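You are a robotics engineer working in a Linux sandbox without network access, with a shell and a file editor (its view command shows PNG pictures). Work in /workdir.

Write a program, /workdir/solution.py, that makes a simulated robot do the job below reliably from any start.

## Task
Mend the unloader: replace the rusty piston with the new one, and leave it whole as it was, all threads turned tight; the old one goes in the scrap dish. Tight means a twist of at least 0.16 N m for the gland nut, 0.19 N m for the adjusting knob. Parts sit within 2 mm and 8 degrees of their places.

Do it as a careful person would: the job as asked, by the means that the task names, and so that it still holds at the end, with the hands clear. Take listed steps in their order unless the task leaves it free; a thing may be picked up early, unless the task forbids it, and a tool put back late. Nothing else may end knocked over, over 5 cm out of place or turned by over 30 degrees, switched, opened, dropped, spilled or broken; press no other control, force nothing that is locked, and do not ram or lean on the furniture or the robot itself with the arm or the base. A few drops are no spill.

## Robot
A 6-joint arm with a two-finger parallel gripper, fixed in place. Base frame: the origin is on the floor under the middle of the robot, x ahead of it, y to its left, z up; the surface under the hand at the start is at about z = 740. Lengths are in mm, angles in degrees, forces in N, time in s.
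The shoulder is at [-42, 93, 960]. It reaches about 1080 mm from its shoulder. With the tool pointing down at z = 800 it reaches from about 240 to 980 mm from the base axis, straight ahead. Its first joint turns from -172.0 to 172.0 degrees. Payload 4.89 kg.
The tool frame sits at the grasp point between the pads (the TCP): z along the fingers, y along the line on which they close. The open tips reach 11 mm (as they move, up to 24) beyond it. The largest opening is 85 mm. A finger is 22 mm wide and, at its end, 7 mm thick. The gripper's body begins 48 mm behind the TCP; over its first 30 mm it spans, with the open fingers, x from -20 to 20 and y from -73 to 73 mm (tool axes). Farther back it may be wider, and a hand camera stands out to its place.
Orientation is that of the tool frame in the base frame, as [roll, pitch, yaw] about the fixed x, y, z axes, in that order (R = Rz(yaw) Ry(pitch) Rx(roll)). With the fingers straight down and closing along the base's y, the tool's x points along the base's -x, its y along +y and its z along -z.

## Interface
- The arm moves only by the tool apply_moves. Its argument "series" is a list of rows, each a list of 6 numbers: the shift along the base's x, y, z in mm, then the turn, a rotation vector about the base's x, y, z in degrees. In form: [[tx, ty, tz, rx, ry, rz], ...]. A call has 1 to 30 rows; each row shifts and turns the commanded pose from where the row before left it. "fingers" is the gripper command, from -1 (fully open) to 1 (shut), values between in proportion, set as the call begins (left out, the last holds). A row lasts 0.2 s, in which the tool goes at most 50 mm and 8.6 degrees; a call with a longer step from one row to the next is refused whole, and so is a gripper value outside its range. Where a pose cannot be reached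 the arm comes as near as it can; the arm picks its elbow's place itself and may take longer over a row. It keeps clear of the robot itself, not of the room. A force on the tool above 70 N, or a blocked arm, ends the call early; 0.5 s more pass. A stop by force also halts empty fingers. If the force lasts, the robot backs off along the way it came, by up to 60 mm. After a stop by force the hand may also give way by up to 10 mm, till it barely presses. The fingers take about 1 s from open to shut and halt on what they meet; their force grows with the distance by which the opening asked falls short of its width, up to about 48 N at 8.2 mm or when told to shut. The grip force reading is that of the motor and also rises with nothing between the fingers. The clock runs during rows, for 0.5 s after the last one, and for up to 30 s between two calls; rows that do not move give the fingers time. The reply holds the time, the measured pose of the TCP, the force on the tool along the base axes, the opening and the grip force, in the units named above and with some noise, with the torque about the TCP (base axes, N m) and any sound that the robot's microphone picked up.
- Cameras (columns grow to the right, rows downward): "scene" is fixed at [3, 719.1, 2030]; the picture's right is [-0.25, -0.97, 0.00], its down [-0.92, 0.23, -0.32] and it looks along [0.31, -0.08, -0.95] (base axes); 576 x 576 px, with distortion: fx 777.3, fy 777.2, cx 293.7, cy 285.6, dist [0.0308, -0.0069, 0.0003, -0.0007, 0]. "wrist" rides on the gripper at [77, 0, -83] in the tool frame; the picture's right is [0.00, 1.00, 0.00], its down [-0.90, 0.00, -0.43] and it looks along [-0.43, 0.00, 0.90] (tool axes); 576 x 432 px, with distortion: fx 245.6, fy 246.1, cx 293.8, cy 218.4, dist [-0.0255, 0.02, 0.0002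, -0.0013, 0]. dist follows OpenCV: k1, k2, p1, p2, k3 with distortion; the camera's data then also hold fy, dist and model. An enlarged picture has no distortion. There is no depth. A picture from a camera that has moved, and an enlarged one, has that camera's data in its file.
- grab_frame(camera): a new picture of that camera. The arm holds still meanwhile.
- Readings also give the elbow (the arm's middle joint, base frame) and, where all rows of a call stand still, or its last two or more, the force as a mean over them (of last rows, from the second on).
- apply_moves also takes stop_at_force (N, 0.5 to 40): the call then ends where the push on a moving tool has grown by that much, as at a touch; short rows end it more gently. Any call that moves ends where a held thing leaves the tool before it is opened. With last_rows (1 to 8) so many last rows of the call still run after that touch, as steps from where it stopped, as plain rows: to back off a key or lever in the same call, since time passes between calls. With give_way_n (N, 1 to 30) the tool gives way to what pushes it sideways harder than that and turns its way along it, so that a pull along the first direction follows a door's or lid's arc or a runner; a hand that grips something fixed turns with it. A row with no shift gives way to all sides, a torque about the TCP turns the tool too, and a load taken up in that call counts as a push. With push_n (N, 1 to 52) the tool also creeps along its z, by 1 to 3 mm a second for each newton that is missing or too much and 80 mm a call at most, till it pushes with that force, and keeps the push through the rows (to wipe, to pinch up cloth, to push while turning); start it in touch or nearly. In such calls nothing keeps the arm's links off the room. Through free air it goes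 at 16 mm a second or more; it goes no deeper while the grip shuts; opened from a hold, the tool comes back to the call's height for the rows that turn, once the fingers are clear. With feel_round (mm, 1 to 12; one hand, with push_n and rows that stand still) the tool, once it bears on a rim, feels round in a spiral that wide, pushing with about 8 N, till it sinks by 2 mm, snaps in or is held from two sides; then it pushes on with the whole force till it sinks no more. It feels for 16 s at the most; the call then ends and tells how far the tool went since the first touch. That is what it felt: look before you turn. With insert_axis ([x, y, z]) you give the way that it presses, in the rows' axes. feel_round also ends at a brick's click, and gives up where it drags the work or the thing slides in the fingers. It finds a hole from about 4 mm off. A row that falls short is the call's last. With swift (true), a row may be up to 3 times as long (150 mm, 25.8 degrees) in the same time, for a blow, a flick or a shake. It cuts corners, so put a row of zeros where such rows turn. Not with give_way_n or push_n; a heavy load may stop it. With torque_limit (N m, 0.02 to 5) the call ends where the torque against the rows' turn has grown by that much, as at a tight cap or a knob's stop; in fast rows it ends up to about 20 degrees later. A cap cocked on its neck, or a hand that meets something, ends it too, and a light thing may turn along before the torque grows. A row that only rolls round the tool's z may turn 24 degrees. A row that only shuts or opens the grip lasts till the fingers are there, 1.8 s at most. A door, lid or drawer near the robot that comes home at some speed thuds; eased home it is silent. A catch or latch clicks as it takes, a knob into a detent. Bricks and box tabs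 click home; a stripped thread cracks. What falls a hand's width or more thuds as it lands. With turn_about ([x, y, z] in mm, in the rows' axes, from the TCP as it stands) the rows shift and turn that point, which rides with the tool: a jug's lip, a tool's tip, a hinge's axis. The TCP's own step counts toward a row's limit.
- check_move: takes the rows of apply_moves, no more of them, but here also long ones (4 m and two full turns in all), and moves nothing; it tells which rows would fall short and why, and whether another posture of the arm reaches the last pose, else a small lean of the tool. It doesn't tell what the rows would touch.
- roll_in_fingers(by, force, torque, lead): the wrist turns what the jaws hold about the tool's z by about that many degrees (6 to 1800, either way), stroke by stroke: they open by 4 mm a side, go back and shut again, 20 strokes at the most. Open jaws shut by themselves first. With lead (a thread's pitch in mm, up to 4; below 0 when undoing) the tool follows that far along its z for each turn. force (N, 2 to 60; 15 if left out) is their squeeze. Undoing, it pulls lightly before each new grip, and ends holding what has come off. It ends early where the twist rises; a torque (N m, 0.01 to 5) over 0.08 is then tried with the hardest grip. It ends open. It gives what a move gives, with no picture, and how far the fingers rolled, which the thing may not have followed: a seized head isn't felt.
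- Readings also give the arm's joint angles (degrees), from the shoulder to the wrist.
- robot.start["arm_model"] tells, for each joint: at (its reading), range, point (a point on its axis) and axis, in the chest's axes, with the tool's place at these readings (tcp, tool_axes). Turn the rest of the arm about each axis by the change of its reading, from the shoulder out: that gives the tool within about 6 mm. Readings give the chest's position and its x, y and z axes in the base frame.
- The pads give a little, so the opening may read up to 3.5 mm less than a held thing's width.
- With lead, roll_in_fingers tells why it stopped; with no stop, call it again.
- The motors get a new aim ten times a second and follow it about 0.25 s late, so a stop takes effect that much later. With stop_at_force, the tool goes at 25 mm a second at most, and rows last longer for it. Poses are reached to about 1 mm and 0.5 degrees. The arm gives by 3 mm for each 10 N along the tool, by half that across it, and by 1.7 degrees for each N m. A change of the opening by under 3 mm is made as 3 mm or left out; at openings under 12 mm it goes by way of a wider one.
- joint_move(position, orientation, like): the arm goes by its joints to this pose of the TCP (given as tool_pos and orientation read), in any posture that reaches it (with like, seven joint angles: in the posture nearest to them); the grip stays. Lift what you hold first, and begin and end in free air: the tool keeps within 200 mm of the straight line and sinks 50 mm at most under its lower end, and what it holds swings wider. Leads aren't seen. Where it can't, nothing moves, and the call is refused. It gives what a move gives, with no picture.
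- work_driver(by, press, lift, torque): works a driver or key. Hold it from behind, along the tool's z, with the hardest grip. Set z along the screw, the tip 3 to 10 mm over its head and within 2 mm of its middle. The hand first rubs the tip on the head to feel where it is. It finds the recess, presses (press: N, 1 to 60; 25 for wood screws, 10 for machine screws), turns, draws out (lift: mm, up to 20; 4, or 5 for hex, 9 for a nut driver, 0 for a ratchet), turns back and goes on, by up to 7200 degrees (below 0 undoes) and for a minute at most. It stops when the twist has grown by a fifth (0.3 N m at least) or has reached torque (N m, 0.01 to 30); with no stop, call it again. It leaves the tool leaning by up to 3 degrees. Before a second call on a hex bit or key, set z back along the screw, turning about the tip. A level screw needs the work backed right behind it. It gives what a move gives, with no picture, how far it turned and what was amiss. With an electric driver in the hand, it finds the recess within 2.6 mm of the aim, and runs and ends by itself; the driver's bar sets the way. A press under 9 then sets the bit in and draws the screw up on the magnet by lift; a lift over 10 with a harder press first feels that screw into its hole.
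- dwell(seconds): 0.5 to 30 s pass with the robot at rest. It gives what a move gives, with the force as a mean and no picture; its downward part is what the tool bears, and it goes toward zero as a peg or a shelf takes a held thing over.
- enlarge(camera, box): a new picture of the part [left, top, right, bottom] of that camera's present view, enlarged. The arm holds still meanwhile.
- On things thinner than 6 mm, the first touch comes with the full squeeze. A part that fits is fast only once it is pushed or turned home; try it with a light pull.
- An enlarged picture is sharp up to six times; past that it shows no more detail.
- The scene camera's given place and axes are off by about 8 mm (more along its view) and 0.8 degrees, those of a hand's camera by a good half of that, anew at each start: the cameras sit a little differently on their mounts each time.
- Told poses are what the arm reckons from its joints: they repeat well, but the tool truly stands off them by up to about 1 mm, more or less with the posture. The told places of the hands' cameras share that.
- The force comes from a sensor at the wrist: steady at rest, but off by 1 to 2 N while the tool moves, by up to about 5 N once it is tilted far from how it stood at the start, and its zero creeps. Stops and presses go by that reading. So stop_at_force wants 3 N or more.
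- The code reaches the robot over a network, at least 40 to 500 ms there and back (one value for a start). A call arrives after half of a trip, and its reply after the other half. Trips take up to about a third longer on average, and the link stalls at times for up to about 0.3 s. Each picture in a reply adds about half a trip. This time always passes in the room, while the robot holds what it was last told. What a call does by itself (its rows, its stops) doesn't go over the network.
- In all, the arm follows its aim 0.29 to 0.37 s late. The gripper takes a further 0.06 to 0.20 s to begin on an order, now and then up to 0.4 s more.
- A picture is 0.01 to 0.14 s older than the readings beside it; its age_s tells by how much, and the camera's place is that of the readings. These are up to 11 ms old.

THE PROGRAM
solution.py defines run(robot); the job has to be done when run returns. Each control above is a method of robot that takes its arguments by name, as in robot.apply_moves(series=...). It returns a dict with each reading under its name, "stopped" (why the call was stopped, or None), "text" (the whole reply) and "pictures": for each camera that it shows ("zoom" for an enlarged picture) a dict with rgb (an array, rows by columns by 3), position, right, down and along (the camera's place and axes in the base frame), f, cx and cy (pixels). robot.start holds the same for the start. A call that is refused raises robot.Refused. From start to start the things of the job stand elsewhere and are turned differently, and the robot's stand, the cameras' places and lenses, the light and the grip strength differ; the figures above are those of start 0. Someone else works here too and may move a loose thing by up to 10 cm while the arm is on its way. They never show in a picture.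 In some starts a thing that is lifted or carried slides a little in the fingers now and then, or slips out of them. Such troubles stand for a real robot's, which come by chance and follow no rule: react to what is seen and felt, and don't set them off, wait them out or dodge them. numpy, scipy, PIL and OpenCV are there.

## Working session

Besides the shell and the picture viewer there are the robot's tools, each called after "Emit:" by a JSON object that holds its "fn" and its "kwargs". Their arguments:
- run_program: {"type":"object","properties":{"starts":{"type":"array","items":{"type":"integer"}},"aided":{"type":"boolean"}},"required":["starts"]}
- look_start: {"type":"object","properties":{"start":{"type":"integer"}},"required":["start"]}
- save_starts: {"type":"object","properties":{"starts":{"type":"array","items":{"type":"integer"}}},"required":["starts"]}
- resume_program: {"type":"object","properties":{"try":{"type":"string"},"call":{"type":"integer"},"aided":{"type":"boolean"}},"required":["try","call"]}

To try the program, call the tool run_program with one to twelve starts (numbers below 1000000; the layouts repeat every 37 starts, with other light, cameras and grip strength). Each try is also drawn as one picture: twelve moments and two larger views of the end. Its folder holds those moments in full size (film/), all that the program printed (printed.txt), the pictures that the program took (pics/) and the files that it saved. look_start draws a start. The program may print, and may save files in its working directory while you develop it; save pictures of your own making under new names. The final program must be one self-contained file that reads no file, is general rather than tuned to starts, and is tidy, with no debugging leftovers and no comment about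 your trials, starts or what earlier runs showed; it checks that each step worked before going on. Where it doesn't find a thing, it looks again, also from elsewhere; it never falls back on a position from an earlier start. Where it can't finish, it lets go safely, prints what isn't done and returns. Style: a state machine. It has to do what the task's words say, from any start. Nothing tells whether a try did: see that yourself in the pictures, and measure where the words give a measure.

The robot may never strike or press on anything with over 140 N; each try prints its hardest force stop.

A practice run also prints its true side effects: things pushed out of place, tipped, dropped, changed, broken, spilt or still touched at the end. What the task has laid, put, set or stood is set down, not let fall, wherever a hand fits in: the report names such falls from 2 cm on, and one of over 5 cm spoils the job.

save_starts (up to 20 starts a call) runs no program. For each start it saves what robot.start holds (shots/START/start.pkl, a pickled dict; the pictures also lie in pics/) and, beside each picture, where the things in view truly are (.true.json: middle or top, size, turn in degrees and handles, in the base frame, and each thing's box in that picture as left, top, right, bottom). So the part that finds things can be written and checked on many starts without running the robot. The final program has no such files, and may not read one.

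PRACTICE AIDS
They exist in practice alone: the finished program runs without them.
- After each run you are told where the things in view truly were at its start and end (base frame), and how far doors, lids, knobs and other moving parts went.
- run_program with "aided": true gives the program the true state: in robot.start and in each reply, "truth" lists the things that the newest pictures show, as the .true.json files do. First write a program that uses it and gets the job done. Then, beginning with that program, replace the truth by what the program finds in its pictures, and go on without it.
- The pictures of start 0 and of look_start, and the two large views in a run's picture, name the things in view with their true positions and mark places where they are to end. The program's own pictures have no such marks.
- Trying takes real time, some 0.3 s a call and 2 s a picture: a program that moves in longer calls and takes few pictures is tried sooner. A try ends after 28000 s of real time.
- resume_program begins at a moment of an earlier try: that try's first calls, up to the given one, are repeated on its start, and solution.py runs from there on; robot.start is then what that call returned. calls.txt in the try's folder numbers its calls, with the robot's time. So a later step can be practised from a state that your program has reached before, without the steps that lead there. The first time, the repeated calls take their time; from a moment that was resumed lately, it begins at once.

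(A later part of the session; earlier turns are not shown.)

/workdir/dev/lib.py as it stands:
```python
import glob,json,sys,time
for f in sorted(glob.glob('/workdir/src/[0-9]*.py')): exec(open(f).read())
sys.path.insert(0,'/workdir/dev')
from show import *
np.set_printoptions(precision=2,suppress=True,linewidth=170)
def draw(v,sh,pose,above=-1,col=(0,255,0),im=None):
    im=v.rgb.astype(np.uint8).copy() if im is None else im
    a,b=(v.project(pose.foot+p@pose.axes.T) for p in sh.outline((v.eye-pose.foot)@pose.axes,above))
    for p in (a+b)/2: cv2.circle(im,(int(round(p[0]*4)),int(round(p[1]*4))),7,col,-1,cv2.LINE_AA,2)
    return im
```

```bash
cd /workdir && wc -l src/* && sed -n 1,330p src/40_job.py
```

```text
  284 src/10_vision.py
  106 src/15_parts.py
  229 src/20_arm.py
  171 src/30_scene.py
  931 src/40_job.py
 1721 total


# ---------------------------------------------------------------------------------- seeing the parts

BENCH_GUESS = 740.0     # the bench top, roughly; a touch on the knob gives it exactly
LOOKOUT = 360.0         # height of the TCP over the bench while the room is still unknown
SAFE = 300.0            # height of the TCP at which the hand clears all that stands on the bench
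CROSSING = 196.0        # height of the TCP at which the empty hand clears the whole valve
FLAT = np.eye(3)[:2]


def square(reach, step, heights=(0.0,)):
    return grid((FLAT[0], around(reach, step)), (FLAT[1], around(reach, step)), (UP, heights))


def posts_at(points, radius, top):
    """Upright (x, y, radius, top) posts at these points."""
    return np.column_stack([points[:, :2], np.full((len(points), 2), (radius, top))])


def distance_to_posts(points, posts):
    """Each point's distance from the nearest post; below zero inside one."""
    beside, over = apart(points[:, None], posts) - posts[:, 2], points[:, 2:] - posts[:, 3]
    outside = np.hypot(np.maximum(beside, 0), np.maximum(over, 0))
    return (outside + np.minimum(np.maximum(beside, over), 0)).min(axis=1, initial=math.inf)


class Site:
    """The valve, the bench and the parts as far as they are known, and the looks that keep them so."""

    def __init__(self, arm):
        self.arm = arm
        self.stack, self.rusty, self.new = make_parts()
        self.parts = self.stack + [self.rusty, self.new]
        self.valve = None       # where the valve's axis meets the bench
        self.bench = None
        self.dish = None        # (middle, heading)
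        self.holder = None
        self.at_survey = []     # hulls of the parts as they stood in the survey's views

    def level_z(self, height):
        return self.valve[2] + height

    def on_axis(self, height):
        return self.valve + UP * height

    def on_valve(self, pose):
        return apart(pose.foot, self.valve) < 6 and pose.lean < 12

    def in_holder(self, part, pose):
        return part is self.new and pose.lean < 12 and (self.holder is None or apart(pose.foot, self.holder) < 12)

    def in_dish(self, point):
        middle, angle = self.dish
        return all(abs((point - middle) @ level(angle + 90 * i)) < DISH_HALF[i] for i in (0, 1))

    def placed(self, but):
        return [part for part in self.parts if part is not but and part.pose is not None]

    def obstacles(self, part):
        """The known things other than this part, as upright (x, y, radius, top) posts."""
        posts = [(*self.valve[:2], radius, self.level_z(top)) for radius, top in ((27, BODY_TOP), (56, 58), (64, 9))]
        if self.holder is not None:
            posts.append((*self.holder[:2], 28, self.level_z(HOLDER_TOP)))
        if self.dish:
            middle, angle = self.dish
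            for i, side, along in itertools.product((0, 1), (-1, 1), np.linspace(-1, 1, 15)):
                point = (middle + level(angle + 90 * i) * side * (DISH_HALF[i] - 2)
                         + level(angle + 90 * (1 - i)) * along * (DISH_HALF[1 - i] - 2))
                posts.append((*point[:2], 3, self.level_z(DISH_RIM)))
        for other in self.placed(part):
            for low, high, radius in other.shape.segments:
                for height in np.linspace(low, high, 2 + int((high - low) / 10)):
                    point = other.pose.point(height)
                    posts.append((*point[:2], radius, point[2] + radius * math.sin(math.radians(other.pose.lean))))
        return np.array(posts)

    def clutter(self, near):
        """The things nearby that are only known not to be bench, as posts."""
        points = self.bench.clutter()
        points = points[(apart(points, near) < 330) & (apart(points, self.valve) > 85)]
        if self.holder is not None:
            points = points[apart(points, self.holder) > 45]
        points = points[[not self.in_dish(self.dish[0] + (point - self.dish[0]) * 0.8) for point in points]]
        return posts_at(points, 4.0, self.level_z(CLUTTER_TOP))

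    def cards(self, near):
        """The standing leaflets nearby, as posts."""
        return posts_at(self.bench.cards[apart(self.bench.cards, near) < 420], 7.0, self.level_z(CARD_TOP))

    def clearance(self, point, axes, opening, posts):
        """The least gap between the hand at this pose and the posts, or the bench."""
        fingers, rest = hand_balls(opening)
        balls = np.vstack([fingers, rest])
        centres = point + balls[:, :3] @ axes.T
        over_bench = (centres[:, 2] - balls[:, 3])[len(fingers):] - self.valve[2]
        return min(over_bench.min(), (distance_to_posts(centres, posts) - balls[:, 3]).min())

    def survey_views(self):
        """Four views from high up that between them show the bench all round the valve."""
        arm, views = self.arm, []
        home = arm.home(self.valve)
        if not arm.load:
            arm.fingers(85)
        for inward, sideways, height, swing in ((80, 130, 310, 75), (200, 0, 310, 0), (80, -130, 310, -75),
                                                (30, 0, 260, 0)):
            point = self.on_axis(height) + level(home) * inward + level(home + 90) * sideways
            arm.travel(arm.drawn_in([*point, home + swing, 0.0])[:3], home + swing, 0.0, self.level_z(310))
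            views.append(arm.frame())
        return views

    def coloured(self, part, view):
        """A mask of the pixels that have the part's colour."""
        tint = (view.tint(1.5) - self.bench.colour)[..., part.colour.channel]
        return ((tint > part.colour.least) & (tint < part.colour.most)).astype(np.uint8)

    def is_part(self, part, fit, views, strict=1.0):
        """Whether a fitted (score, pose) is good enough, has the part's colour and is no other known part."""
        score, pose = fit
        twins = [other.middle(other.pose) for other in self.placed(part)
                 if other.shape == part.shape and other.colour == part.colour]
        if score < strict * part.match or any(np.linalg.norm(twin - part.middle(pose)) < 7 for twin in twins):
            return False
        inside = np.concatenate([self.coloured(part, view)[view.cover(part.hull(pose)[-1:]) > 0] for view in views])
        return inside.sum() > part.colour.share * len(inside)

    def matcher(self, part, pose, views, free=False):
        """A matcher for the part near this pose. A coil goes by the outline of its colour, and a piston's head
        is left out where the valve or the holder hides it."""
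        if part.shape.coil:
            discs = [cv2.getStructuringElement(cv2.MORPH_ELLIPSE, (int(5 * view.scale(pose.foot)) | 1,) * 2)
                     for view in views]
            views = [view.painted(cv2.morphologyEx(self.coloured(part, view), cv2.MORPH_CLOSE, disc))
                     for view, disc in zip(views, discs)]
        sunk = self.in_holder(part, pose) or (self.on_valve(pose) and part in (self.rusty, self.new))
        return Matcher(views, part.shape, 28.0 if sunk and not free else -1.0)

    def confirm(self, part, pose, reach=8.0):
        """Looks for the part close to this pose, or resting there in another way. Returns its pose, or None."""
        views = [self.arm.zoom(part.middle(pose), part.shape.size + reach + 2)]
        matcher = self.matcher(part, pose, views)
        if self.on_valve(pose):
            fit = matcher.fit([pose], square(1.8, 0.6), FLAT, [])
        else:
            fit = matcher.fit([pose], square(reach, 0.7), FLAT, [UP] * pose.lying)
            if part.found or pose.lying or fit[0] < 1.2 * part.match:
                other = self.fit_resting(part, part.middle(pose), views)
                fit = other if other[0] > fit[0] + 0.03 else fit
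        return fit[1] if self.is_part(part, fit, views) else None

    def height_on_valve(self, part, lowest, highest):
        """Looks for the part on the valve's axis with its foot between these heights. Returns its pose, or None."""
        arm, pose, views = self.arm, Pose.upright(self.on_axis(lowest)), []
        for yaw in sorted(arm.home(self.valve) + np.array([-60, 60]), key=lambda yaw: abs(yaw - arm.yaw)):
            arm.travel(self.on_axis(CROSSING), yaw, 0.0, self.level_z(CROSSING))
            views.append(arm.zoom(part.middle(pose) + UP * (highest - lowest) / 2,
                                  part.shape.size + (highest - lowest) / 3 + 8))
        shifts = square(1.8, 0.6, np.arange(0, highest - lowest + 0.1, 0.7))
        fit = self.matcher(part, pose, views).fit([pose], shifts, np.eye(3), [])
        return fit[1] if self.is_part(part, fit, views) and self.on_valve(fit[1]) else None

    def close_views(self, part, place):
        """Enlarged views of a place on the bench from three sides, or none if the arm cannot get near."""
        arm, views = self.arm, []
        home = arm.home(place)
        for inward in (0, 50, 100, 150, 200):
            point = at_height(place, self.level_z(SAFE)) + level(home) * inward
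            if arm.overreach(point, attitude(home)) < 0 and arm.can_reach(point, home, 0.0, point[2]):
                arm.fingers(85)
                for swing in sorted((-95, 0, 95), reverse=arm.yaw > home):
                    arm.travel(point, home + swing, 0.0, point[2])
                    views.append(arm.zoom(place + UP * part.shape.size / 2, 1.3 * part.shape.size + 26))
                break
        return views

    def floors(self, part, pose):
        """The heights of what the part may rest on at this pose."""
        if self.in_holder(part, pose):
            return [HOLDER_FLOOR]
        if self.in_dish(part.middle(pose)):
            return [DISH_FLOOR]
        return [0.0, PLATE_TOP] if apart(part.middle(pose), self.valve) < 70 else [0.0]

    def resting_poses(self, part, place):
        """The ways the part can stand or lie on the bench with its middle at this place, in groups."""
        shape = part.shape
        standing = Pose.upright(at_height(place, self.valve[2]))
        groups = [[standing]]
        if not part.reversible and shape.radius > 10:
            groups.append([standing.turned([180, 0, 0], shape.height / 2)])
        angles = np.arange(0, 180 if part.reversible else 360, 360 / round(1.1 * shape.size + 12))
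        lying = [standing.turned(level(angle) * part.lying_lean, shape.height / 2) for angle in angles]
        return groups + [[pose.shifted(UP * (self.valve[2] - part.span(pose)[0])) for pose in lying]]

    def weighed(self, part, fit):
        """A fitted (score, pose), with less of a score if the pose sinks into the bench."""
        score, pose = fit
        return score * float(np.interp(self.valve[2] - part.span(pose)[0], (5, 7), (1, 0.5))), pose

    def fit_resting(self, part, place, views):
        """The best (score, pose) of the part at rest near a place. Two views also tell its height and slant."""
        blur, stereo = 0.9 + part.shape.size / 45, len(views) > 1
        fits = []
        for poses in self.resting_poses(part, place):
            matcher, lying = self.matcher(part, poses[0], views), len(poses) > 1
            heights = (-4.0, 0.0, 4.0, 8.0) if stereo else self.floors(part, poses[0])
            spun = [spun for pose in poses for spun in matcher.spins(pose, 20)]
            coarse = matcher.scan(spun, square(14 + 0.5 * part.shape.size, 1.3 * blur, heights), blur)[:4]
            if stereo:
                freedom = square(2.4, 0.8, around(2, 1)), np.eye(3), np.eye(3)[:3 * lying]
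            else:
                freedom = square(2.4, 0.8), FLAT, [UP] * lying
            fits.append(self.weighed(part, matcher.fit(coarse, *freedom, blur=0.8, keep=2)))
        return max(fits, key=lambda fit: fit[0])

    def fit_leaning(self, part, place, views):
        """The best (score, pose) of the part near a place at any slant, as when it leans on something."""
        shape = part.shape
        centred = Pose.upright(at_height(place, self.valve[2] - shape.height / 2))
        matcher, step = self.matcher(part, centred, views, free=True), 900 / (shape.size + 25)
        poses = [centred.turned(level(angle) * lean, shape.height / 2)
                 for lean in np.arange(step / 2, 95 if part.reversible else 180, step)
                 for angle in np.arange(0, 360, step / math.sin(math.radians(lean)))]
        top = BODY_TOP + 25 if apart(place, self.valve) < 60 else shape.size + 22
        coarse = matcher.scan(poses, square(21, 3, np.arange(5.0, top, 3.5)), 2.0)[:8]
        return self.weighed(part, matcher.fit(coarse, square(3, 1, around(3, 1)), np.eye(3), np.eye(3), blur=1.0))

    def settled(self, part, pose):
        """A seen pose put down on what is under it, as heights are hard to see from afar."""
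        seen = pose
        if abs(pose.lean - part.lying_lean) < 7:
            pose = pose.turned(level(heading(pose.axis) + 90) * (part.lying_lean - pose.lean), part.shape.height / 2)
        elif 10 < pose.lean < 170:
            return pose.shifted(UP * max(0.0, self.valve[2] - part.span(pose)[0]))
        drop = min((self.level_z(floor) - part.span(pose)[0] for floor in self.floors(part, pose)), key=abs)
        return pose.shifted(UP * drop) if drop > -13 else seen

    def sightings(self, part, places, thorough=True):
        """Takes a close look at these places in turn and yields the (score, pose) of what looks like the part.
        A long part that seems to stand or lie flat may be propped up instead, which is checked."""
        looks = []
        for place in places:
            views = self.close_views(part, place)
            if not views:
                continue
            looks.append((place, views))
            score, pose = self.fit_resting(part, place, views)
            if self.is_part(part, (score, pose), views):
                if part.shape.size > 30:
                    other = self.fit_leaning(part, part.middle(pose), views)
                    score, pose = other if other[0] > score + 0.02 else (score, pose)
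                yield score, self.settled(part, pose)
        for place, views in looks[:3] + looks[3:][-2:] if thorough else []:
            score, pose = self.fit_leaning(part, place, views)
            if self.is_part(part, (score, pose), views, strict=1.3):
                yield score, self.settled(part, pose)

    def search(self, part):
        """Sightings of a lost part: along its trail, on the valve, and then wherever the bench has changed."""
        yield from self.sightings(part, [place for place in part.trail if apart(place, self.valve) > 25], False)
        pose = self.height_on_valve(part, part.seat - 3, min(part.rim, part.seat + 25) + 2)
        if pose is not None:
            yield 1.0, pose
        views = self.survey_views()
        self.dish = self.bench.find_dish(views) or self.dish
        known = self.at_survey + [hull for other in self.placed(part) for hull in other.hull(other.pose)]
        places = self.bench.changes(views, known, part.shape.size / 2 + 2, self.dish[0])
        yield from self.sightings(part, places + [self.holder] * (self.holder is not None) + [self.valve])

    def locate(self, part, places=None):
        """The part's pose at one of these places, or anywhere: from the first plain sighting, else from the best."""
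        best, pose = 0.0, None
        for score, seen in self.search(part) if places is None else self.sightings(part, places):
            score *= 0.7 ** sum(np.linalg.norm(part.middle(seen) - ghost) < 12 for ghost in part.ghosts)
            if score > best:
                best, pose = score, seen
            if score >= part.plain:
                break
        return pose

    def held_pose(self, part, believed, pivot):
        """The pose of the part in the fingers, which hold it at the height pivot. A slide shows exactly;
        any other change only if it is plain, which it never is in a coil's rough outline."""
        view = self.arm.zoom(part.middle(believed) - UP * 6, part.shape.size + 14)
        matcher = self.matcher(part, believed, [view], free=True)
        ahead, across, along = self.arm.axes.T
        slid = matcher.fit([believed], grid((UP, np.arange(-part.bite - 20, 6, 0.5))), [UP, across], [])
        if not part.shape.coil:
            turned = [believed.turned(across * angle, pivot) for angle in around(30, 5)]
            shifts = grid((ahead, around(9, 1)), (along, np.arange(-5, 22, 1.0)))
            score, moved = matcher.fit(turned, shifts, [ahead, across, along], [across])
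            far = max(np.linalg.norm(moved.point(end) - believed.point(end)) for end in (0, part.shape.height)) > 4.5
            if far and score > max(slid[0] + 0.13, part.match):
                return moved.shifted(across * ((believed.foot - moved.foot) @ across))
        drop = slid[1].foot[2] - believed.foot[2]
        return believed.shifted(UP * drop) if abs(drop) > 2 and slid[0] > 0.7 * part.match else believed


# ---------------------------------------------------------------------------------- the job

def best_first(options):
    """Sorts (merit, ...) options and drops their merits."""
    return [option[1:] for option in sorted(options, key=lambda option: -option[0])]


class State(Enum):
    FIND_VALVE = auto()
    CALIBRATE = auto()
    SURVEY = auto()
    NEXT_STEP = auto()
    SEARCH = auto()
    PICK = auto()
    UNSCREW = auto()
    LIFT = auto()
    PARK = auto()
    SCRAP = auto()
    FIT = auto()
    TIGHTEN = auto()
    INSPECT = auto()
    WITHDRAW = auto()
    DONE = auto()


@dataclass
class Step:
    """A part and the state that delivers it: PARK, SCRAP or FIT."""
    part: Part
    goal: State
    picks: int = 0
    searches: int = 0
```

```bash
cd /workdir && sed -n 330,640p src/40_job.py
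```

```text
    searches: int = 0
    failed: tuple = ()      # grasps that went wrong since the part was last carried

    def __str__(self):
        return f"{self.goal.name.lower()} the {self.part.name}"


class Grasp(NamedTuple):
    point: np.ndarray       # the TCP
    yaw: float
    tilt: float
    width: float            # of the part between the pads
    opening: float          # of the fingers on their way down
    height: float           # on the part, where the pads take it
    hover: float            # the TCP's z from which the part is looked at first

    def likeness(self, axes, height):
        """How much another grasp is like this one: by the hand's attitude and by where the pads go."""
        between = axes.T @ attitude(self.yaw, self.tilt)
        return 20 * (np.trace(between) > 2.75) + 30 * (height == self.height and abs(between[1, 1]) > 0.9)


class Job:
    """The state machine. Each state is the method of its name and returns the next state."""

    def __init__(self, robot):
        self.robot = robot
        self.arm = Arm(robot)
        self.site = site = Site(self.arm)
        self.scrapping = Step(site.rusty, State.SCRAP)
        self.steps = ([Step(part, State.PARK) for part in site.stack] + [self.scrapping]
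                      + [Step(part, State.FIT) for part in [site.new] + site.stack[::-1]])
        self.grasp = None
        self.held = None        # the carried part's pose in the tool frame
        self.setbacks = 0

    @property
    def step(self):
        return self.steps[0]

    @property
    def part(self):
        return self.step.part

    @property
    def endways(self):
        return self.grasp.width != self.part.width

    def run(self):
        state = State.FIND_VALVE
        while state is not State.DONE:
            try:
                try:
                    state = getattr(self, state.name.lower())()
                except (Setback, self.robot.Refused) as setback:
                    state = self.recover(state, setback)
            except (Failure, Setback, self.robot.Refused) as failure:
                print(f"Cannot go on: {failure}.")
                state = State.DONE if state is State.WITHDRAW else State.WITHDRAW
        print("Not done: " + "; ".join(map(str, self.steps)) + "." if self.steps else "The unloader is mended.")

    def recover(self, state, setback):
        """Gets the hand free after a setback and tells where to go on."""
        print(f"Setback in {state.name}: {setback}.")
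        self.setbacks += 1
        if self.setbacks > 25 or state is State.WITHDRAW:
            raise Failure("too many setbacks")
        if state in (State.FIND_VALVE, State.CALIBRATE, State.SURVEY, State.INSPECT):
            self.arm.rise(20)
            return state if state is State.INSPECT else State.FIND_VALVE
        if state in (State.PICK, State.LIFT) and self.grasp:
            self.step.failed += (self.grasp,)
        if self.arm.load and state is not State.LIFT and self.rise_with_load():
            return state if state is State.SCRAP else State.PARK
        return self.let_go()

    def let_go(self):
        """Opens the fingers, waits for the part to come to rest and counts it as lost."""
        arm = self.arm
        self.part.trail = (arm.position,) + tuple(p for p in self.part.trail[:1] if apart(p, arm.position) > 25)
        arm.load = self.held = None
        arm.fingers(max(arm.opening, self.part.width + 16))
        self.robot.dwell(seconds=2.0)
        arm.climb(self.site.level_z(CROSSING))
        self.part.pose = None
        return State.NEXT_STEP

    # -- getting to know the place

    def find_valve(self):
        """Finds the knob's red disc in the cameras' views, from more places if need be."""
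        arm, height, top = self.arm, BENCH_GUESS + LOOKOUT, BENCH_GUESS + KNOB_TOP
        views, start = [View(picture) for picture in self.robot.start["pictures"].values()], arm.home(arm.aim)
        for azimuth in sorted((-55, -20, 20, 55), key=lambda angle: abs(wrap(angle + 180 - start))) + [None]:
            hints = [(-abs(disc_place(view, rim)[0][2] - top), view.on_plane(rim.mean(axis=0), top)[0])
                     for view in views for rim in red_discs(view)]
            for hint, in best_first(hints)[:3]:
                if 300 < apart(hint, arm.shoulder) < 1100 and self.valve_near(hint):
                    return State.CALIBRATE
            if azimuth is not None:
                point = at_height(arm.shoulder + level(azimuth) * 480, height + 50)
                arm.travel(point, arm.home(point), 0.0, height)
                views = [arm.frame(), View(self.robot.grab_frame(camera="scene")["pictures"]["scene"])]
        raise Failure("the valve was not found")

    def valve_near(self, hint):
        """Checks with the wrist camera for a level disc of the right size and height near the hint."""
        arm, height = self.arm, BENCH_GUESS + LOOKOUT
        home = arm.home(hint)
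        arm.travel(at_height(hint + level(home) * max(110, apart(hint, arm.shoulder) - 780), height), home, 0.0, height)
        view = arm.frame()
        for place, _ in (disc_place(view, rim) for rim in red_discs(view)):
            if abs(place[2] - BENCH_GUESS - KNOB_TOP) < 70:
                close = arm.zoom(place, 40)
                for disc, unround in (disc_place(close, rim) for rim in red_discs(close)):
                    if unround < 0.04 and apart(disc, place) < 30:
                        self.site.valve = disc - UP * KNOB_TOP
                        return True
        return False

    def calibrate(self):
        """Circles the knob to get the valve's axis and the camera's mount, and touches it for the height."""
        arm, site = self.arm, self.site
        home, pictures, rims = arm.home(site.valve), [], []
        arm.fingers(85)
        for swing, height, inward in ((0, 62, 0), (-130, 56, 0), (-130, 24, 0), (0, 24, 0), (130, 24, 0), (130, 56, 0),
                                      (65, 56, -35), (110, 150, 0), (0, 150, 0), (-110, 150, 0), (0, 56, 0)):
            point = site.on_axis(KNOB_TOP + height) + level(home + swing) * inward
            point = arm.drawn_in([*point, home + swing, 0.0])[:3]
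            arm.move(point, home + swing, spin=8 if np.linalg.norm(point - arm.aim) > 1 else 20, rest=2)
            picture = arm.zoom_picture(site.on_axis(KNOB_TOP), 26)
            for rim in sorted(red_discs(View(picture)), key=np.ptp)[-1:]:
                pictures.append(picture)
                rims.append(rim)
            if len(rims) == 1:
                site.valve = disc_place(View(pictures[0]), rims[0])[0] - UP * KNOB_TOP
        if len(rims) < 8:
            raise Setback("the knob's disc was not seen from all sides")
        rough = calibrate(pictures, rims, site.on_axis(KNOB_TOP))[1]
        arm.move(rough + UP * (fingertip(0) + 24), fingers=-1.0)
        arm.fingers(0)
        if not arm.touch(rough[2] + fingertip(0), slow=14, beyond=14):
            raise Setback("the knob's top was not felt")
        top = arm.position[2] - fingertip(0)
        arm.rise(15)
        arm.mount, disc, misfit = calibrate(pictures, rims, at_height(rough, top + DISC_PROUD))
        if misfit > 0.6:
            raise Setback("the views of the knob do not agree")
        site.valve = at_height(disc, top - KNOB_TOP)
        for part in site.stack + [site.rusty]:
            part.pose = Pose.upright(site.on_axis(part.seat))
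        return State.SURVEY

    def survey(self):
        """Maps the bench and finds the dish and the new piston before anything is taken apart."""
        site = self.site
        views = site.survey_views()
        site.bench = Bench(site.valve, views, self.arm.shoulder)
        site.dish = site.bench.find_dish(views)
        if site.dish is None:
            raise Setback("the scrap dish was not seen")
        blocks = [place for place in site.bench.grey_blocks(views) if apart(place, site.valve) > 70]
        site.new.pose = site.locate(site.new, blocks)
        if site.new.pose is None:
            raise Setback("the new piston was not seen")
        if site.new.pose.lean < 12:
            site.holder = site.new.pose.foot
        site.at_survey = [hull for part in (site.stack[0], site.new) for hull in part.hull(part.pose)]
        return State.NEXT_STEP

    def next_step(self):
        if not self.steps:
            return State.INSPECT
        return State.SEARCH if self.part.pose is None else State.PICK

    def search(self):
        self.step.searches += 1
        if self.step.searches > 8:
            raise Failure(f"the {self.part.name} was not found")
        self.part.pose, self.part.found = self.site.locate(self.part), True
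        return State.NEXT_STEP

    # -- taking a part

    def carry_tilt(self, lean):
        """The tool tilt with which a part that has this lean in the hand is put down, and how badly that suits.
        Of the parts that go on the valve, only the piston can be fitted by a tilted hand."""
        if self.step.goal is State.SCRAP:
            tilt = float(np.clip(lean - math.copysign(88, lean), -20, 32))
            return tilt, max(0.0, 76 - abs(lean - tilt))
        tilt = float(np.clip(lean, *TILTS))
        upright_only = self.step.goal is State.FIT and self.part is not self.site.new
        misfit = abs(lean - tilt) + 15 * (upright_only and abs(lean) > 8)
        if abs(lean - tilt) > self.part.steady_lean:
            return float(np.clip(lean - math.copysign(90, lean), *TILTS)), misfit + 15
        return tilt, misfit

    def holds(self, pose):
        """The (yaw, tilt, height on the part, width) by which the fingers can take the part at this pose.
        A short part on its side can also be taken by its ends, in case it has rolled up against something."""
        arm, site, part = self.arm, self.site, self.part
        tilts = (0, -20, 20, -35, 35, 45, 55) + (-45,) * int(part.span(pose)[0] > site.level_z(40))
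        if site.on_valve(pose) and self.step.goal is not State.SCRAP:
            tilts = (0,)
        if not pose.lying:
            return itertools.product(arm.home(pose.foot) + around(135, 15), tilts, [part.grip], [part.width])
        yaws = [arm.near_home(pose.foot, heading(pose.axis) + angle) for angle in (0, 180, 90, 270)]
        heights = part.grip - np.arange(0, part.slack + 1, 15)
        holds = [*itertools.product(yaws[:2], tilts, heights, [part.width])]
        if part.shape.height < 40 and abs(pose.lean - 90) < 12:
            holds += itertools.product(yaws[2:], (0, -20, 20), [part.shape.height / 2], [part.shape.height])
        return holds

    def grasps(self):
        """The ways to take the part, best first. They are judged by the room for the hand, the camera's view of
        the part, how the part can be put down afterwards and what has failed before."""
        arm, site, part = self.arm, self.site, self.part
        ease, posts, options = self.ease_near(part.pose.foot, 4), site.obstacles(part), []
        lowest, top = part.span(part.pose)
        top = max(top, site.level_z(STEM_TOP)) if site.on_valve(part.pose) else top
        bite = min(part.bite + 5, part.width / 2 + 1) if part.pose.lying else part.bite
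        for pose in part.ways(part.pose):
            for (yaw, tilt, height, width), gap in itertools.product(self.holds(pose), (16, 9)):
                endways = width != part.width
                axes, opening = attitude(yaw, tilt), max(width, 0 if endways else 2 * part.shape.radius) + gap
                point = pose.point(height) - axes[:, 2] * (fingertip(width) - bite)
                point[2] = max(point[2], lowest + 1.8 + finger_depth(width, tilt))
                hover = top + 16 + finger_depth(opening, tilt)
                eye = at_height(point, hover) + axes @ arm.camera[0]
                sight = distance_to_posts(np.linspace(at_height(part.middle(pose), top), eye, 12)[3:], posts).min()
                lean = wrap(tilt + math.degrees(math.atan2(pose.axis @ level(yaw), pose.axis[2])))
                carry, misfit = (0.0, 55.0) if endways else self.carry_tilt(lean)
                merit = (ease(point, yaw, tilt, opening) + 0.6 * np.clip(sight, -10, 14) - 2 * misfit
                         - 0.1 * (abs(tilt) + abs(carry)) - 4 * (gap < 16) - 0.03 * abs(part.grip - height)
                         - sum(tried.likeness(axes, height) for tried in self.step.failed))
                options.append((merit, point, yaw, tilt, width, opening, height, hover))
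        return [Grasp(*option) for option in best_first(options)]

    def ease_near(self, place, room):
        """A merit function for poses of the hand near a place. It asks for this much room round the hand,
        for reach to spare, for the wrist off the bench and for the last joint short of its end."""
        arm, site = self.arm, self.site
        posts, clutter = np.vstack([site.obstacles(self.part), site.cards(place)]), site.clutter(place)

        def ease(point, yaw, tilt, opening):
            axes, home = attitude(yaw, tilt), arm.home(point)
            gap, swing = site.clearance(point, axes, opening, posts), abs(yaw - home)
            return (3 * min(gap, room) - 2 * min(gap, 0) ** 2
                    + np.clip(site.clearance(point, axes, opening, clutter), -50, room)
                    - 0.15 * arm.stretch(point, axes) - 400 * max(0.0, -axes[:, 2] @ level(home) - 0.72)
                    - 0.04 * swing - 3 * max(0.0, swing - 163 + 0.3 * abs(tilt)))
        return ease

    def reachable(self, options, height):
        """The first of these (TCP, yaw, tilt, ...) options that the arm can get to."""
        for option in options[:60]:
            if self.arm.can_reach(*option[:3], height):
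                return option
        raise Failure(f"the arm cannot reach far enough to {self.step}")

    def pick(self):
        """Hovers over the part, makes sure that it is still there, and grips it."""
        arm, site, part = self.arm, self.site, self.part
        self.step.picks += 1
        if self.step.picks > 10:
            raise Failure(f"too many tries to {self.step}")
        self.grasp = self.reachable(self.grasps(), site.level_z(CROSSING))
        point, yaw, tilt, _, opening, height, hover = self.grasp
        on_valve = site.on_valve(part.pose)
        arm.fingers(opening)
        arm.travel(at_height(point, hover), yaw, tilt, site.level_z(CROSSING))
        seen = part.pose if on_valve and part.found else site.confirm(part, part.pose)
        if seen is None:
            part.ghosts += (part.middle(part.pose),) * part.found
            raise Setback(f"the {part.name} is not where it was")
        if not on_valve:
            seen = max(part.ways(seen), key=lambda pose: pose.axis @ part.pose.axis)
            shift, aligned = seen.point(height) - part.pose.point(height), seen.axis @ part.pose.axis > 0.985
            point, part.pose = point + shift, seen
            if not aligned or np.linalg.norm(shift) > 10:
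                return State.PICK
        if on_valve and part.thread:
            arm.roll(arm.home(point) - 125)
        arm.move(at_height(point, hover), rest=0)
        self.reach_down(point)
        self.grip()
        if part.shape.hexagon >= 0 and tilt == 0 and not part.pose.lying:
            self.grip_flats()
        return State.UNSCREW if on_valve and part.thread else State.LIFT

    def reach_down(self, point):
        """Lowers the open fingers round the part. For a part that was lost, they feel for the floor if it is near."""
        arm, part = self.arm, self.part
        lowest = part.span(part.pose)[0]
        floor_z = lowest + finger_depth(arm.opening, arm.tilt)
        if part.found and point[2] < floor_z + 8 and not self.site.on_valve(part.pose):
            felt = arm.touch(floor_z, slow=10.0, beyond=9.0)
            shift = arm.position[2] - floor_z if felt else 0.0
            if shift < min(10.0, part.span(part.pose)[1] - lowest - 3):
                part.pose = part.pose.shifted(UP * shift)
                arm.move(point + UP * shift)
                return
        elif arm.move(point, step=4.0, stop_at_force=6):
            return
        raise Setback(f"the fingers were blocked on the way to the {part.name}")

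    def grip(self):
        arm, part, width = self.arm, self.part, self.grasp.width
        arm.fingers(max(0.0, width - 10))
        widest = max(width, 2 * part.shape.radius)
        if not width - 3.5 < arm.opening < widest + 3 or arm.reading["gripper_force"] < 10:
```

```bash
cd /workdir && sed -n 640,931p src/40_job.py; cat src/15_parts.py
```

```text
        if not width - 3.5 < arm.opening < widest + 3 or arm.reading["gripper_force"] < 10:
            raise Setback(f"the fingers did not close on the {part.name}")

    def grip_flats(self):
        """Turns the hand until the opening shows that it has the nut by two flats."""
        arm, part = self.arm, self.part
        corners = part.width / math.cos(math.pi / 6)
        off = 30 - math.degrees(math.acos(min(1.0, (arm.opening + 0.2) / corners)))
        for by in (off, -2 * off):
            if arm.opening > part.width + 0.8:
                arm.fingers(corners + 7)
                arm.roll(arm.yaw + by)
                self.grip()

    def unscrew(self):
        """Undoes the part stroke by stroke under a light pull, until a firmer pull brings it along."""
        arm, part = self.arm, self.part
        start = arm.yaw
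        stroke = 60 * int((arm.home(arm.aim) + 163 - start) / 60)
        lead = PITCH * stroke / 360
        for _ in range(math.ceil(part.thread / lead) + 4):
            slack = arm.aim + UP * lead
            arm.rise(2.5, rest=0)
            arm.roll(start + stroke, lead)
            if arm.rise(7.5, step=1.2, stop_at_force=5):
                part.pose = part.pose.shifted(UP * (lead + 10))
                return State.LIFT
            part.pose = part.pose.shifted(UP * lead)
            arm.move(slack, rest=0)
            arm.fingers(2 * part.shape.radius + 12)
            arm.roll(start)
            self.grip()
        raise Setback(f"the {part.name} did not come off")

    def in_hand(self):
        """The carried part's pose in the room."""
        return Pose(self.arm.position + self.arm.axes @ self.held.foot, self.arm.axes @ self.held.axes)

    def note_in_hand(self, pose):
        axes = self.arm.axes
        self.held = Pose(axes.T @ (pose.foot - self.arm.position), axes.T @ pose.axes)

    def look_in_hand(self):
        self.note_in_hand(self.site.held_pose(self.part, self.in_hand(), self.grasp.height))

    def held_lean(self):
        """The tool tilt at which the carried part stands upright; zero if it is held by its ends."""
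        if self.endways:
            return 0.0
        leans = [math.degrees(math.atan2(pose.axis[0], -pose.axis[2])) for pose in self.part.ways(self.held)]
        self.held = self.part.ways(self.held)[int(np.argmin(np.abs(leans)))]
        return min(leans, key=abs)

    def carry_height(self):
        """The TCP's z at which the carried part clears everything, however the tool is tilted."""
        return self.site.obstacles(self.part)[:, 3].max() + 22 + max(np.linalg.norm(self.held.foot), 24.0)

    def rise_with_load(self):
        return self.arm.climb(self.carry_height(), step=5.0, stop_at_force=20)

    def lift(self):
        """Raises the part clear of everything and sees how it sits in the fingers."""
        arm, part = self.arm, self.part
        self.note_in_hand(part.pose)
        axis, height = self.held.axis, self.grasp.height
        squared = Rotation.align_vectors([axis * ((0, 1, 0) if self.endways else (1, 0, 1))], [axis])[0].as_matrix()
        self.held = Pose(self.held.point(height) * (1, 0, 1) - squared @ axis * height, squared @ self.held.axes)
        arm.load, part.pose, part.trail, part.found = self.grasp.width, None, (part.middle(part.pose),), False
        if not self.rise_with_load():
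            raise Setback(f"the {part.name} was caught on the way up")
        self.look_in_hand()
        self.step.failed = ()
        askew = self.carry_tilt(self.held_lean())[1] > 0 or self.endways
        return State.PARK if askew and self.step.goal is State.FIT else self.step.goal

    # -- putting a part down

    def carry_to(self, options, hover):
        """Carries the part to hover so high over the first reachable (TCP, yaw, tilt, ...) option."""
        height = self.carry_height()
        option = self.reachable(options, height)
        self.arm.travel(option[0] + UP * hover, *option[1:3], height)
        self.look_in_hand()
        return option

    def tool_for(self, height, target, yaw, tilt):
        """The TCP that brings this height of the carried part's axis to the target."""
        return target - attitude(yaw, tilt) @ self.held.point(height)

    def resting_z(self, floor, tilt):
        """The TCP's z at which the carried part or the fingers meet a floor."""
        axes = attitude(0, tilt)
        lowest = self.part.span(Pose(axes @ self.held.foot, axes @ self.held.axes))[0]
        return floor + max(-lowest, finger_depth(self.part.width, tilt))

    def release(self, top):
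        """Opens the fingers and raises them over this z."""
        arm, part = self.arm, self.part
        arm.load = self.held = None
        arm.fingers(max(part.width, 2 * part.shape.radius) + (16 if part.width > 15 else 10))
        arm.climb(top + 16 + finger_depth(arm.opening, arm.tilt))

    def parking_places(self):
        """Bare places on the bench with room for the hand, best first, as (TCP, yaw, tilt, place).
        There has to be room for the next grasp too, which is a tilted one for a part that is laid on its side."""
        arm, site, part, bench = self.arm, self.site, self.part, self.site.bench
        places, room = bench.cells[::6, ::6].reshape(-1, 3), bench.room()[::6, ::6].ravel()
        posts = site.obstacles(part)
        gaps = (apart(places[:, None], posts) - posts[:, 2]).min(axis=1) - part.shape.radius
        away, from_cards = apart(places, site.valve), apart(places[:, None], bench.cards).min(axis=1, initial=170)
        merits = (np.minimum(gaps, 38) + np.minimum(room, 45) + 0.12 * np.minimum(room, 100) + 0.15 * from_cards
                  - 0.06 * away - 0.15 * np.maximum(apart(places, arm.shoulder) - 790, 0))
        usable = (room > part.shape.radius + 12) & (gaps > 12) & (away > 100)
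        lean = self.held_lean()
        tilt = self.carry_tilt(lean)[0]
        tilts = [tilt, TILTS[int(lean < tilt)] if abs(lean - tilt) > part.steady_lean else 0.0]
        ease, z, options = self.ease_near(site.valve, 14), self.resting_z(bench.z, tilt), []
        for i in [i for i in np.argsort(-merits) if usable[i] and not site.in_dish(places[i])][:300:2]:
            for yaw in arm.home(places[i]) + around(135 if np.abs(tilts).max() > 8 else 45, 45):
                point = at_height(self.tool_for(part.shape.height / 2, places[i], yaw, tilt), z)
                merit = merits[i] + min(ease(point, yaw, each, 2 * part.shape.radius + 16) for each in tilts)
                options.append((merit, point, yaw, tilt, places[i]))
        return best_first(options)

    def park(self):
        """Stands the part on a bare place; one that is upside down or held by its ends is first laid on its side."""
        arm, site, part = self.arm, self.site, self.part
        _, yaw, _, place = self.carry_to(self.parking_places(), 32)
        tilt = self.carry_tilt(self.held_lean())[0]
        z = self.resting_z(site.bench.z, tilt)
        arm.move(at_height(self.tool_for(part.shape.height / 2, place, yaw, tilt), z + 26), tilt=tilt, rest=0)
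        felt = arm.touch(z, beyond=25.0)
        if felt and arm.position[2] > z + 3.5:
            self.look_in_hand()
        early = max(0.0, arm.position[2] - self.resting_z(site.bench.z, tilt))
        self.note_in_hand(self.in_hand().shifted(-UP * early))
        if not felt or early > 8:
            site.bench.block(place, 40)
            raise Setback(f"the {part.name} did not come down on the bench")
        pose = self.in_hand()
        upright = pose.lean < part.steady_lean + 3
        pose = Pose.upright(part.middle(pose)) if upright else pose
        pose = pose.shifted(UP * (site.bench.z - part.span(pose)[0]))
        self.release(part.span(pose)[1])
        part.pose, part.trail = site.confirm(part, pose, 10.0), (part.middle(pose),)
        if part.pose is not None and part.pose.lean < 12 and self.step.goal is State.PARK:
            self.steps.pop(0)
        return State.NEXT_STEP

    def dish_poses(self):
        """The tool poses that lay the piston along the dish's middle, best first."""
        arm, site, part = self.arm, self.site, self.part
        middle, angle = site.dish
        tilt, ease, options = self.carry_tilt(self.held_lean())[0], self.ease_near(middle, 8), []
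        z = self.resting_z(site.level_z(DISH_FLOOR), tilt)
        for swing in (0, 180, -12, 12, 168, 192):
            yaw = arm.near_home(middle, angle + swing)
            toward_top = level(yaw) * np.sign((attitude(yaw, tilt) @ self.held.axis) @ level(yaw))
            point = at_height(self.tool_for(0.0, middle - toward_top * part.shape.height / 2, yaw, tilt), z)
            options.append((ease(point, yaw, tilt, part.width + 16) - 14 * (swing % 180 > 0), point, yaw, tilt))
        return best_first(options)

    def scrap(self):
        """Lays the rusty piston in the dish."""
        arm, site, part = self.arm, self.site, self.part
        for _ in range(4):
            self.carry_to(self.dish_poses(), 50)
            was, seen = site.dish, site.bench.find_dish([arm.frame()])
            site.dish = seen or site.bench.find_dish(site.survey_views()) or was
            if seen and apart(seen[0], was[0]) < 12 and abs(wrap(2 * (seen[1] - was[1]))) < 20:
                break
        else:
            raise Failure("the scrap dish was not found")
        point, yaw, tilt = min(self.dish_poses(), key=lambda option: abs(option[1] - arm.yaw))
        arm.move(point + UP * 30, yaw, tilt, rest=0)
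        if not arm.touch(point[2], beyond=10) or arm.position[2] > point[2] + 9:
            raise Setback("the rusty piston did not come down in the dish")
        self.release(site.level_z(DISH_RIM))
        if self.is_scrapped():
            self.steps.pop(0)
        return State.NEXT_STEP

    def is_scrapped(self):
        """Looks whether the rusty piston lies in the dish, under its rim."""
        site, part = self.site, self.site.rusty
        part.pose, part.trail, part.found = site.locate(part, [site.dish[0]]), (), True
        return (part.pose is not None and site.in_dish(part.middle(part.pose))
                and part.span(part.pose)[1] < site.level_z(DISH_RIM))

    def fit(self):
        """Lowers the part along the valve's axis. If it is caught, it feels and hops round until it goes on."""
        arm, site, part = self.arm, self.site, self.part
        tilt, ease, options = self.held_lean(), self.ease_near(site.valve, 10), []
        start, entry = part.seat + part.thread, STEM_TOP if part is not site.new else BODY_TOP
        for yaw in arm.home(site.valve) + around(135 if abs(tilt) > 8 else 0, 45):
            point = self.tool_for(0.0, site.on_axis(start), yaw, tilt)
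            options.append((ease(point, yaw, tilt, part.width + 16), point, yaw, tilt))
        yaw = self.carry_to(best_first(options), entry + 22 - start)[1]

        def caught():
            return self.in_hand().foot[2] > site.level_z(start + 3)

        hops = [(0.0, 0)] + [(part.play * ring, angle) for ring in (1, 2) for angle in range(0, 360, 60 // ring)]
        for count, (radius, angle) in enumerate(sorted(hops, key=lambda hop: (hop[0], abs(wrap(2 * hop[1]))))):
            tilt = self.held_lean()
            seated = self.tool_for(0.0, site.on_axis(start) + level(yaw + angle) * radius, yaw, tilt)
            arm.move(at_height(seated, arm.aim[2]), tilt=tilt, rest=0)
            if count == 0 and entry > part.rim:
                arm.move(seated + UP * (part.rim + 8 - start), step=4.0, rest=0, stop_at_force=5)
            if not arm.press(seated[2] + part.rim - start, 5.0, beyond=4.0):
                arm.press(seated[2], 5.0)
            if caught() and count % 3 == 0:
                self.look_in_hand()
                if caught() and part is not site.new:
                    arm.feel_round()
                    arm.press(seated[2], 5.0)
            if not caught():
                break
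            arm.rise(4.0, rest=0)
        else:
            raise Setback(f"the {part.name} did not go on")
        if part.thread:
            return State.TIGHTEN
        self.release(site.level_z(STEM_TOP))
        return self.check_seat()

    def check_seat(self):
        site, part = self.site, self.part
        part.pose, part.trail = site.height_on_valve(part, part.seat - 4, part.seat + 9), ()
        if part.pose is not None and part.pose.foot[2] < site.level_z(part.seat + 3.5):
            part.pose = Pose.upright(site.on_axis(part.seat))
            self.steps.pop(0)
        return State.NEXT_STEP

    def twist(self):
        """The torque against tightening, as a mean of two readings at rest."""
        first = self.arm.reading["torque"][2]
        self.arm.move()
        return (first + self.arm.reading["torque"][2]) / 2

    def tighten(self):
        """Screws the part down until it resists, then draws it up to its torque in small steps."""
        arm, site, part = self.arm, self.site, self.part
        home, left = arm.home(site.valve), part.thread
        grip = part.grip + fingertip(part.width) - part.bite
        arm.load, part.trail = None, ()
        arm.rise(-1.0, rest=0)
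        for _ in range(math.ceil(part.thread / PITCH * 1.5) + 4):
            stroke = 60 * int((arm.yaw - home + 125) / 60)
            start = arm.yaw
            if stroke > 0 and not arm.roll(start - stroke, -PITCH * stroke / 360, spin=10.0, rest=0, torque_limit=0.1):
                for _ in range(18):
                    arm.roll(arm.yaw - 2)
                    if self.twist() > part.twist:
                        if left - PITCH * (start - arm.yaw) / 360 > 1.2 * PITCH:
                            raise Setback(f"the {part.name} came tight too early")
                        self.release(site.level_z(max(STEM_TOP, part.seat + part.shape.height)))
                        return self.check_seat()
            left = max(left - PITCH * (start - arm.yaw) / 360, 0.0)
            arm.fingers(2 * part.shape.radius + 12)
            arm.roll(arm.yaw + 60 * int((home + 160 - arm.yaw) / 60))
            arm.move(site.on_axis(part.seat + left + grip), rest=0)
            self.grip()
        raise Setback(f"the {part.name} did not come tight")

    # -- the end

    def inspect(self):
        """A last look at the dish."""
        site = self.site
        site.dish = site.bench.find_dish(site.survey_views()) or site.dish
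        if self.is_scrapped():
            return State.WITHDRAW
        self.steps.append(self.scrapping)
        return State.NEXT_STEP

    def withdraw(self):
        """Sets down what the hand still holds and takes it clear."""
        arm, site = self.arm, self.site
        if arm.load:
            arm.move(at_height(arm.aim, site.level_z(20)), step=3.0, rest=0, stop_at_force=3)
            self.release(site.level_z(KNOB_TOP))
        arm.fingers(min(85.0, arm.opening + 16))
        height = (BENCH_GUESS if site.valve is None else site.valve[2]) + CROSSING
        inward = level(arm.home(arm.aim)) * max(0.0, apart(arm.aim, arm.shoulder) - 600)
        point = at_height(arm.aim + inward, height + 120)
        arm.travel(point, arm.home(point), 0.0, height)
        return State.DONE


def run(robot):
    Job(robot).run()


# ---------------------------------------------------------------------------------- the valve's parts

BODY_TOP = 82.0
STEM_TOP = 150.0
KNOB_TOP = 156.0
PITCH = 1.5
DISC_RADIUS = 13.0      # the red disc on the knob
DISC_PROUD = 0.8        # how far it shows above the knob's top
PLATE_TOP = 8.0         # the plate that the valve is bolted to
HOLDER_FLOOR = 3.0      # the new piston stands head down in a holder
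HOLDER_TOP = 22.0
DISH_HALF = (70.0, 45.0)
DISH_FLOOR = 4.0
DISH_RIM = 25.0
CLUTTER_TOP = 90.0      # of the other things on the bench
CARD_TOP = 270.0        # of the leaflets that stand on it


@dataclass
class Colour:
    """A range of one channel of View.tint against the bench's, and the least share of a part that shows it."""
    channel: int
    least: float = -math.inf
    most: float = math.inf
    share: float = 0.33


BLACK, RUSTY, BRIGHT = Colour(0, most=-0.55), Colour(1, least=0.14), Colour(1, -0.45, 0.1)
GREY, BLUE, BRASS = Colour(2, -0.12, 0.42), Colour(2, least=0.45), Colour(2, most=-0.18, share=0.08)


@dataclass(eq=False)
class Part:
    name: str
    shape: Shape
    colour: Colour
    match: float            # least edge score that counts as seeing it
    width: float            # between the pads
    grip: float             # height on the part that the pads aim at
    bite: float             # how far the fingertips pass that height
    seat: float             # height of its foot in the whole valve
    rim: float              # height at which its foot is caught if it misses
    plain: float = 0.0      # edge score from which no other thing can be taken for it
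    slack: float = 0.0      # how much lower it may be gripped when it lies on its side
    play: float = 1.8       # how far off the axis it still goes on
    thread: float = 0.0     # length of its thread
    twist: float = 0.0      # torque that it is tightened to, N m
    reversible: bool = False
    pose: Pose = None       # None while it is in the hand or lost
    trail: tuple = ()       # places to look first if it is lost
    ghosts: tuple = ()      # places where it seemed to be and then could not be confirmed
    found: bool = False     # its pose comes from a search and is not sure yet

    def middle(self, pose):
        return pose.point(self.shape.height / 2)

    def ways(self, pose):
        """The poses that are the same thing as this one."""
        flipped = pose.turned(pose.axes[:, 0] * 180, self.shape.height / 2)
        return [pose, flipped] if self.reversible else [pose]

    def hull(self, pose):
        """Points round each segment of the part: segments x points x 3."""
        ring = np.array([level(angle) for angle in range(0, 360, 20)])
        ends = [np.vstack([ring * radius + UP * low, ring * radius + UP * high])
                for low, high, radius in self.shape.segments]
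        return pose.foot + np.array(ends) @ pose.axes.T

    @property
    def lying_lean(self):
        """Its lean when it lies on its side."""
        taper = self.shape.segments[0][2] - self.shape.segments[-1][2] if self.shape.hexagon < 0 else 0.0
        return 90 + math.degrees(math.atan2(taper, 0.75 * self.shape.height))

    @property
    def steady_lean(self):
        """The lean up to which it comes to stand when it is let go."""
        return 0.6 * math.degrees(math.atan2(self.shape.segments[0][2], self.shape.height / 2))

    def span(self, pose):
        """Its lowest and highest z."""
        z = np.append(self.hull(pose)[..., 2], [pose.foot[2], pose.point(self.shape.height)[2]])
        return z.min(), z.max()


def make_parts():
    """The parts over the piston in the order in which they come off, the rusty piston and the new one."""
    def washer(name, seat):
        return Part(name, Shape(9, ((0.2, 8.8, 12.9),), bore=5.1), GREY, 0.24, width=26, grip=4.5, bite=3,
                    seat=seat, rim=STEM_TOP, reversible=True)

    def piston(name, colour, slack):
        return Part(name, Shape(95, ((0, 20.5, 7.5), (20.5, 93.8, 4.5)), rings=((95, 2.9),)), colour, 0.18,
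                    width=9, grip=77, bite=12, seat=55, rim=BODY_TOP, plain=0.31, slack=slack)

    barrel = Shape(86, ((0.5, 50, 23.2), (50, 83.4, 24.8)), rings=((86 + DISC_PROUD, DISC_RADIUS),))
    knob = Part("adjusting knob", barrel, BLACK, 0.15, width=50, grip=68, bite=25,
                seat=70, rim=BODY_TOP, plain=0.2, play=1.0, thread=6.0, twist=0.28)
    spring = Part("valve spring", Shape(30, ((1.8, 28.4, 10.6),), coil=True), BLUE, 0.16, width=22, grip=15, bite=11,
                  seat=105, rim=STEM_TOP, reversible=True)
    nut = Part("gland nut", Shape(19, ((0, 5.6, 7.4), (5.6, 19, 15.5)), bore=4.85, hexagon=1), BRASS, 0.22,
               width=27, grip=12, bite=5, seat=77, rim=STEM_TOP, thread=4.5, twist=0.24)
    return ([knob, washer("top washer", 135), spring, washer("lower washer", 96), nut],
            piston("rusty piston", RUSTY, 45), piston("new piston", BRIGHT, 30))
```

```bash
cd /workdir && cat dev/offline.py | head -60; cat dev/hook.py; ls runs/032_start84 runs/032_start84/pics | head -40
```

```text
exec(open('/workdir/dev/lib.py').read())
NAMES = {'top washer': 'spring washer', 'lower washer': 'spring washer'}
def site_of(run):
    P=load(run); s=Site(None)
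    sv=[(m,p) for m,p in P if m['tag'].startswith('SURVEY')]
    s.valve=sv[0][0]['valve']
    V=lambda m,p: View(list(p.values())[0],m['mount'])
    views=[V(*x) for x in sv[:4]]
    s.bench=Bench(s.valve,views,np.array([-42.,93,960])); s.dish=s.bench.find_dish(views)
    t=[t for m,_ in sv for t in m['truth'] if t['name']=='new piston'][0]
    s.holder=at_height(t['centre'],s.valve[2]+3)
    return s,{m['n']:(m,V(m,p)) for m,p in P}
def truth(m,part,near):
    c=[t for t in m['truth'] if t['name']==NAMES.get(part.name,part.name)]
    return min(c,key=lambda t:np.linalg.norm(np.array(t['centre'])-near)) if c else None
def rep(tag,part,fit,m,t0):
    mid=part.middle(fit[1]); t=truth(m,part,mid)
    print(tag,f'{fit[0]:.2f} lean={fit[1].lean:.0f}',(mid-t['centre'],t['tilt']) if t else mid,f'{time.time()-t0:.1f}s')


# ======== DEV ========
import pickle, time as _time, builtins, traceback
_log = open('log.txt', 'w')
def L(*a): builtins.print(*a, file=_log, flush=True)
def print(*a):
    L('PRINT', *a)
    if not a[0].startswith('Setback'): builtins.print(a[0][:90])
np.set_printoptions(precision=1, suppress=True, linewidth=200)
NAMES = {'top washer': 'spring washer', 'lower washer': 'spring washer'}
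class Spy:
    def __init__(s, robot):
        s.r = robot; s.start = robot.start; s.Refused = robot.Refused; s.n = 0; s.pics = []; s.truth = robot.start.get('truth', []); s.job = None; s.state = ''; s.t = 0
    def __getattr__(s, name):
        def call(**k):
            r = getattr(s.r, name)(**k); s.n += 1
            if name == 'apply_moves':
                s.t = r['time']
                ex = [l for l in r['text'].split('\n') if not l.startswith(('time', 'tool_pos', 'orientation', 'contact_force', 'torque:', 'gripper_', 'joint', 'elbow', 'chest', 'mean force'))]
                L(f"  {s.n} {r['time']} n={len(k['series'])} p={r['tool_pos']} o={r['orientation']} F={r.get('mean force', r['contact_force'])} T={r['torque'][2]} w={r['gripper_width']} g={r['gripper_force']}", ' | '.join(ex).replace('the force on the tool changed by as much as was asked; the commanded pose now lies on the row\'s line, as far along as the tool got', 'FORCE')[:160])
            elif name == 'check_move':
                if r.get('would fall short'): L('  check', s.n, r['would fall short'], r['text'][:140])
            elif r.get('pictures'):
                s.truth = r.get('truth', [])
                a = s.job.arm
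                s.pics.append((dict(tag=s.state + ' ' + (s.job.part.name if s.job.steps else ''), n=s.n, p=a.reading['tool_pos'], o=a.reading['orientation'], truth=s.truth, mount=np.array(a.mount), valve=s.job.site.valve), r['pictures']))
            return r
        return call
def _truth(part, near):
    c = [t for t in SPY.truth if t['name'] == NAMES.get(part.name, part.name)]
    return min(c, key=lambda t: np.linalg.norm(np.array(t['centre']) - near)) if c else None
def _cmp(part, pose):
    m = part.middle(pose); t = _truth(part, m)
    return f"mid={m} lean={pose.lean:.0f}" + (f" err={m - t['centre']} tilt={t['tilt']}" if t else ' notruth')
def _wrap(cls, name, after):
    f = getattr(cls, name)
    def g(self, *a, **k):
        t0 = _time.time(); r = f(self, *a, **k); after(self, a, r, _time.time() - t0); return r
    setattr(cls, name, g)
_wrap(Site, 'is_part', lambda s, a, r, t: L('SEE', SPY.n, a[0].name, bool(r), f'{a[1][0]:.2f}', _cmp(a[0], a[1][1])))
_wrap(Site, 'held_pose', lambda s, a, r, t: L('HELD', SPY.n, a[0].name, 'moved', r.foot - a[1].foot, _cmp(a[0], r)))
_wrap(Site, 'fit_resting', lambda s, a, r, t: L('REST', a[1], f'{t:.1f}s'))
_wrap(Site, 'fit_leaning', lambda s, a, r, t: L('LEAN', a[1], f'{t:.1f}s'))
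_wrap(Bench, 'changes', lambda s, a, r, t: L('CHANGES', [p[:2] for p in r], 'truth', [(x['name'], x['centre'], x['tilt']) for x in SPY.truth if x['name'] == NAMES.get(SPY.job.part.name, SPY.job.part.name)]))
_wrap(Bench, 'find_dish', lambda s, a, r, t: L('DISH', r, [(x['top'], x['yaw']) for x in SPY.truth if x['name'] == 'scrap']))
_wrap(Job, 'reachable', lambda s, a, r, t: L('PLAN', r[0], f'yaw-home={r[1] - s.arm.home(r[0]):.0f} tilt={r[2]:.1f}', r[3:]))
_wrap(Job, 'calibrate', lambda s, a, r, t: L('CAL', s.site.valve, np.round(s.arm.mount, 2).tolist()))
for _st in State:
    if _st is not State.DONE:
        def _mk(f, nm):
            def g(self):
                SPY.state = nm
                if nm != 'NEXT_STEP': L('==', nm, self.step if self.steps else '', f'n={SPY.n} t={SPY.t}')
                return f(self)
            return g
        setattr(Job, _st.name.lower(), _mk(getattr(Job, _st.name.lower()), _st.name))
#EXTRA
def run(robot):
    global SPY
    SPY = Spy(robot)
    try:
        SPY.job = Job(SPY); SPY.job.run()
    except Exception:
        L(traceback.format_exc()); builtins.print('CRASH', traceback.format_exc()[-400:])
    finally:
        pickle.dump(SPY.pics, open('pics.pkl', 'wb'))
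runs/032_start84:
calls.txt
film
film.png
log.txt
pics
pics.pkl
printed.txt
solution.py

runs/032_start84/pics:
000_scene.json
000_scene.png
000_wrist.json
000_wrist.png
002_wrist.json
002_wrist.png
003_zoom.json
003_zoom.png
007_zoom.json
007_zoom.png
009_zoom.json
009_zoom.png
012_zoom.json
012_zoom.png
014_zoom.json
014_zoom.png
017_zoom.json
017_zoom.png
019_zoom.json
019_zoom.png
021_zoom.json
021_zoom.png
024_zoom.json
024_zoom.png
026_zoom.json
026_zoom.png
028_zoom.json
028_zoom.png
031_zoom.json
```

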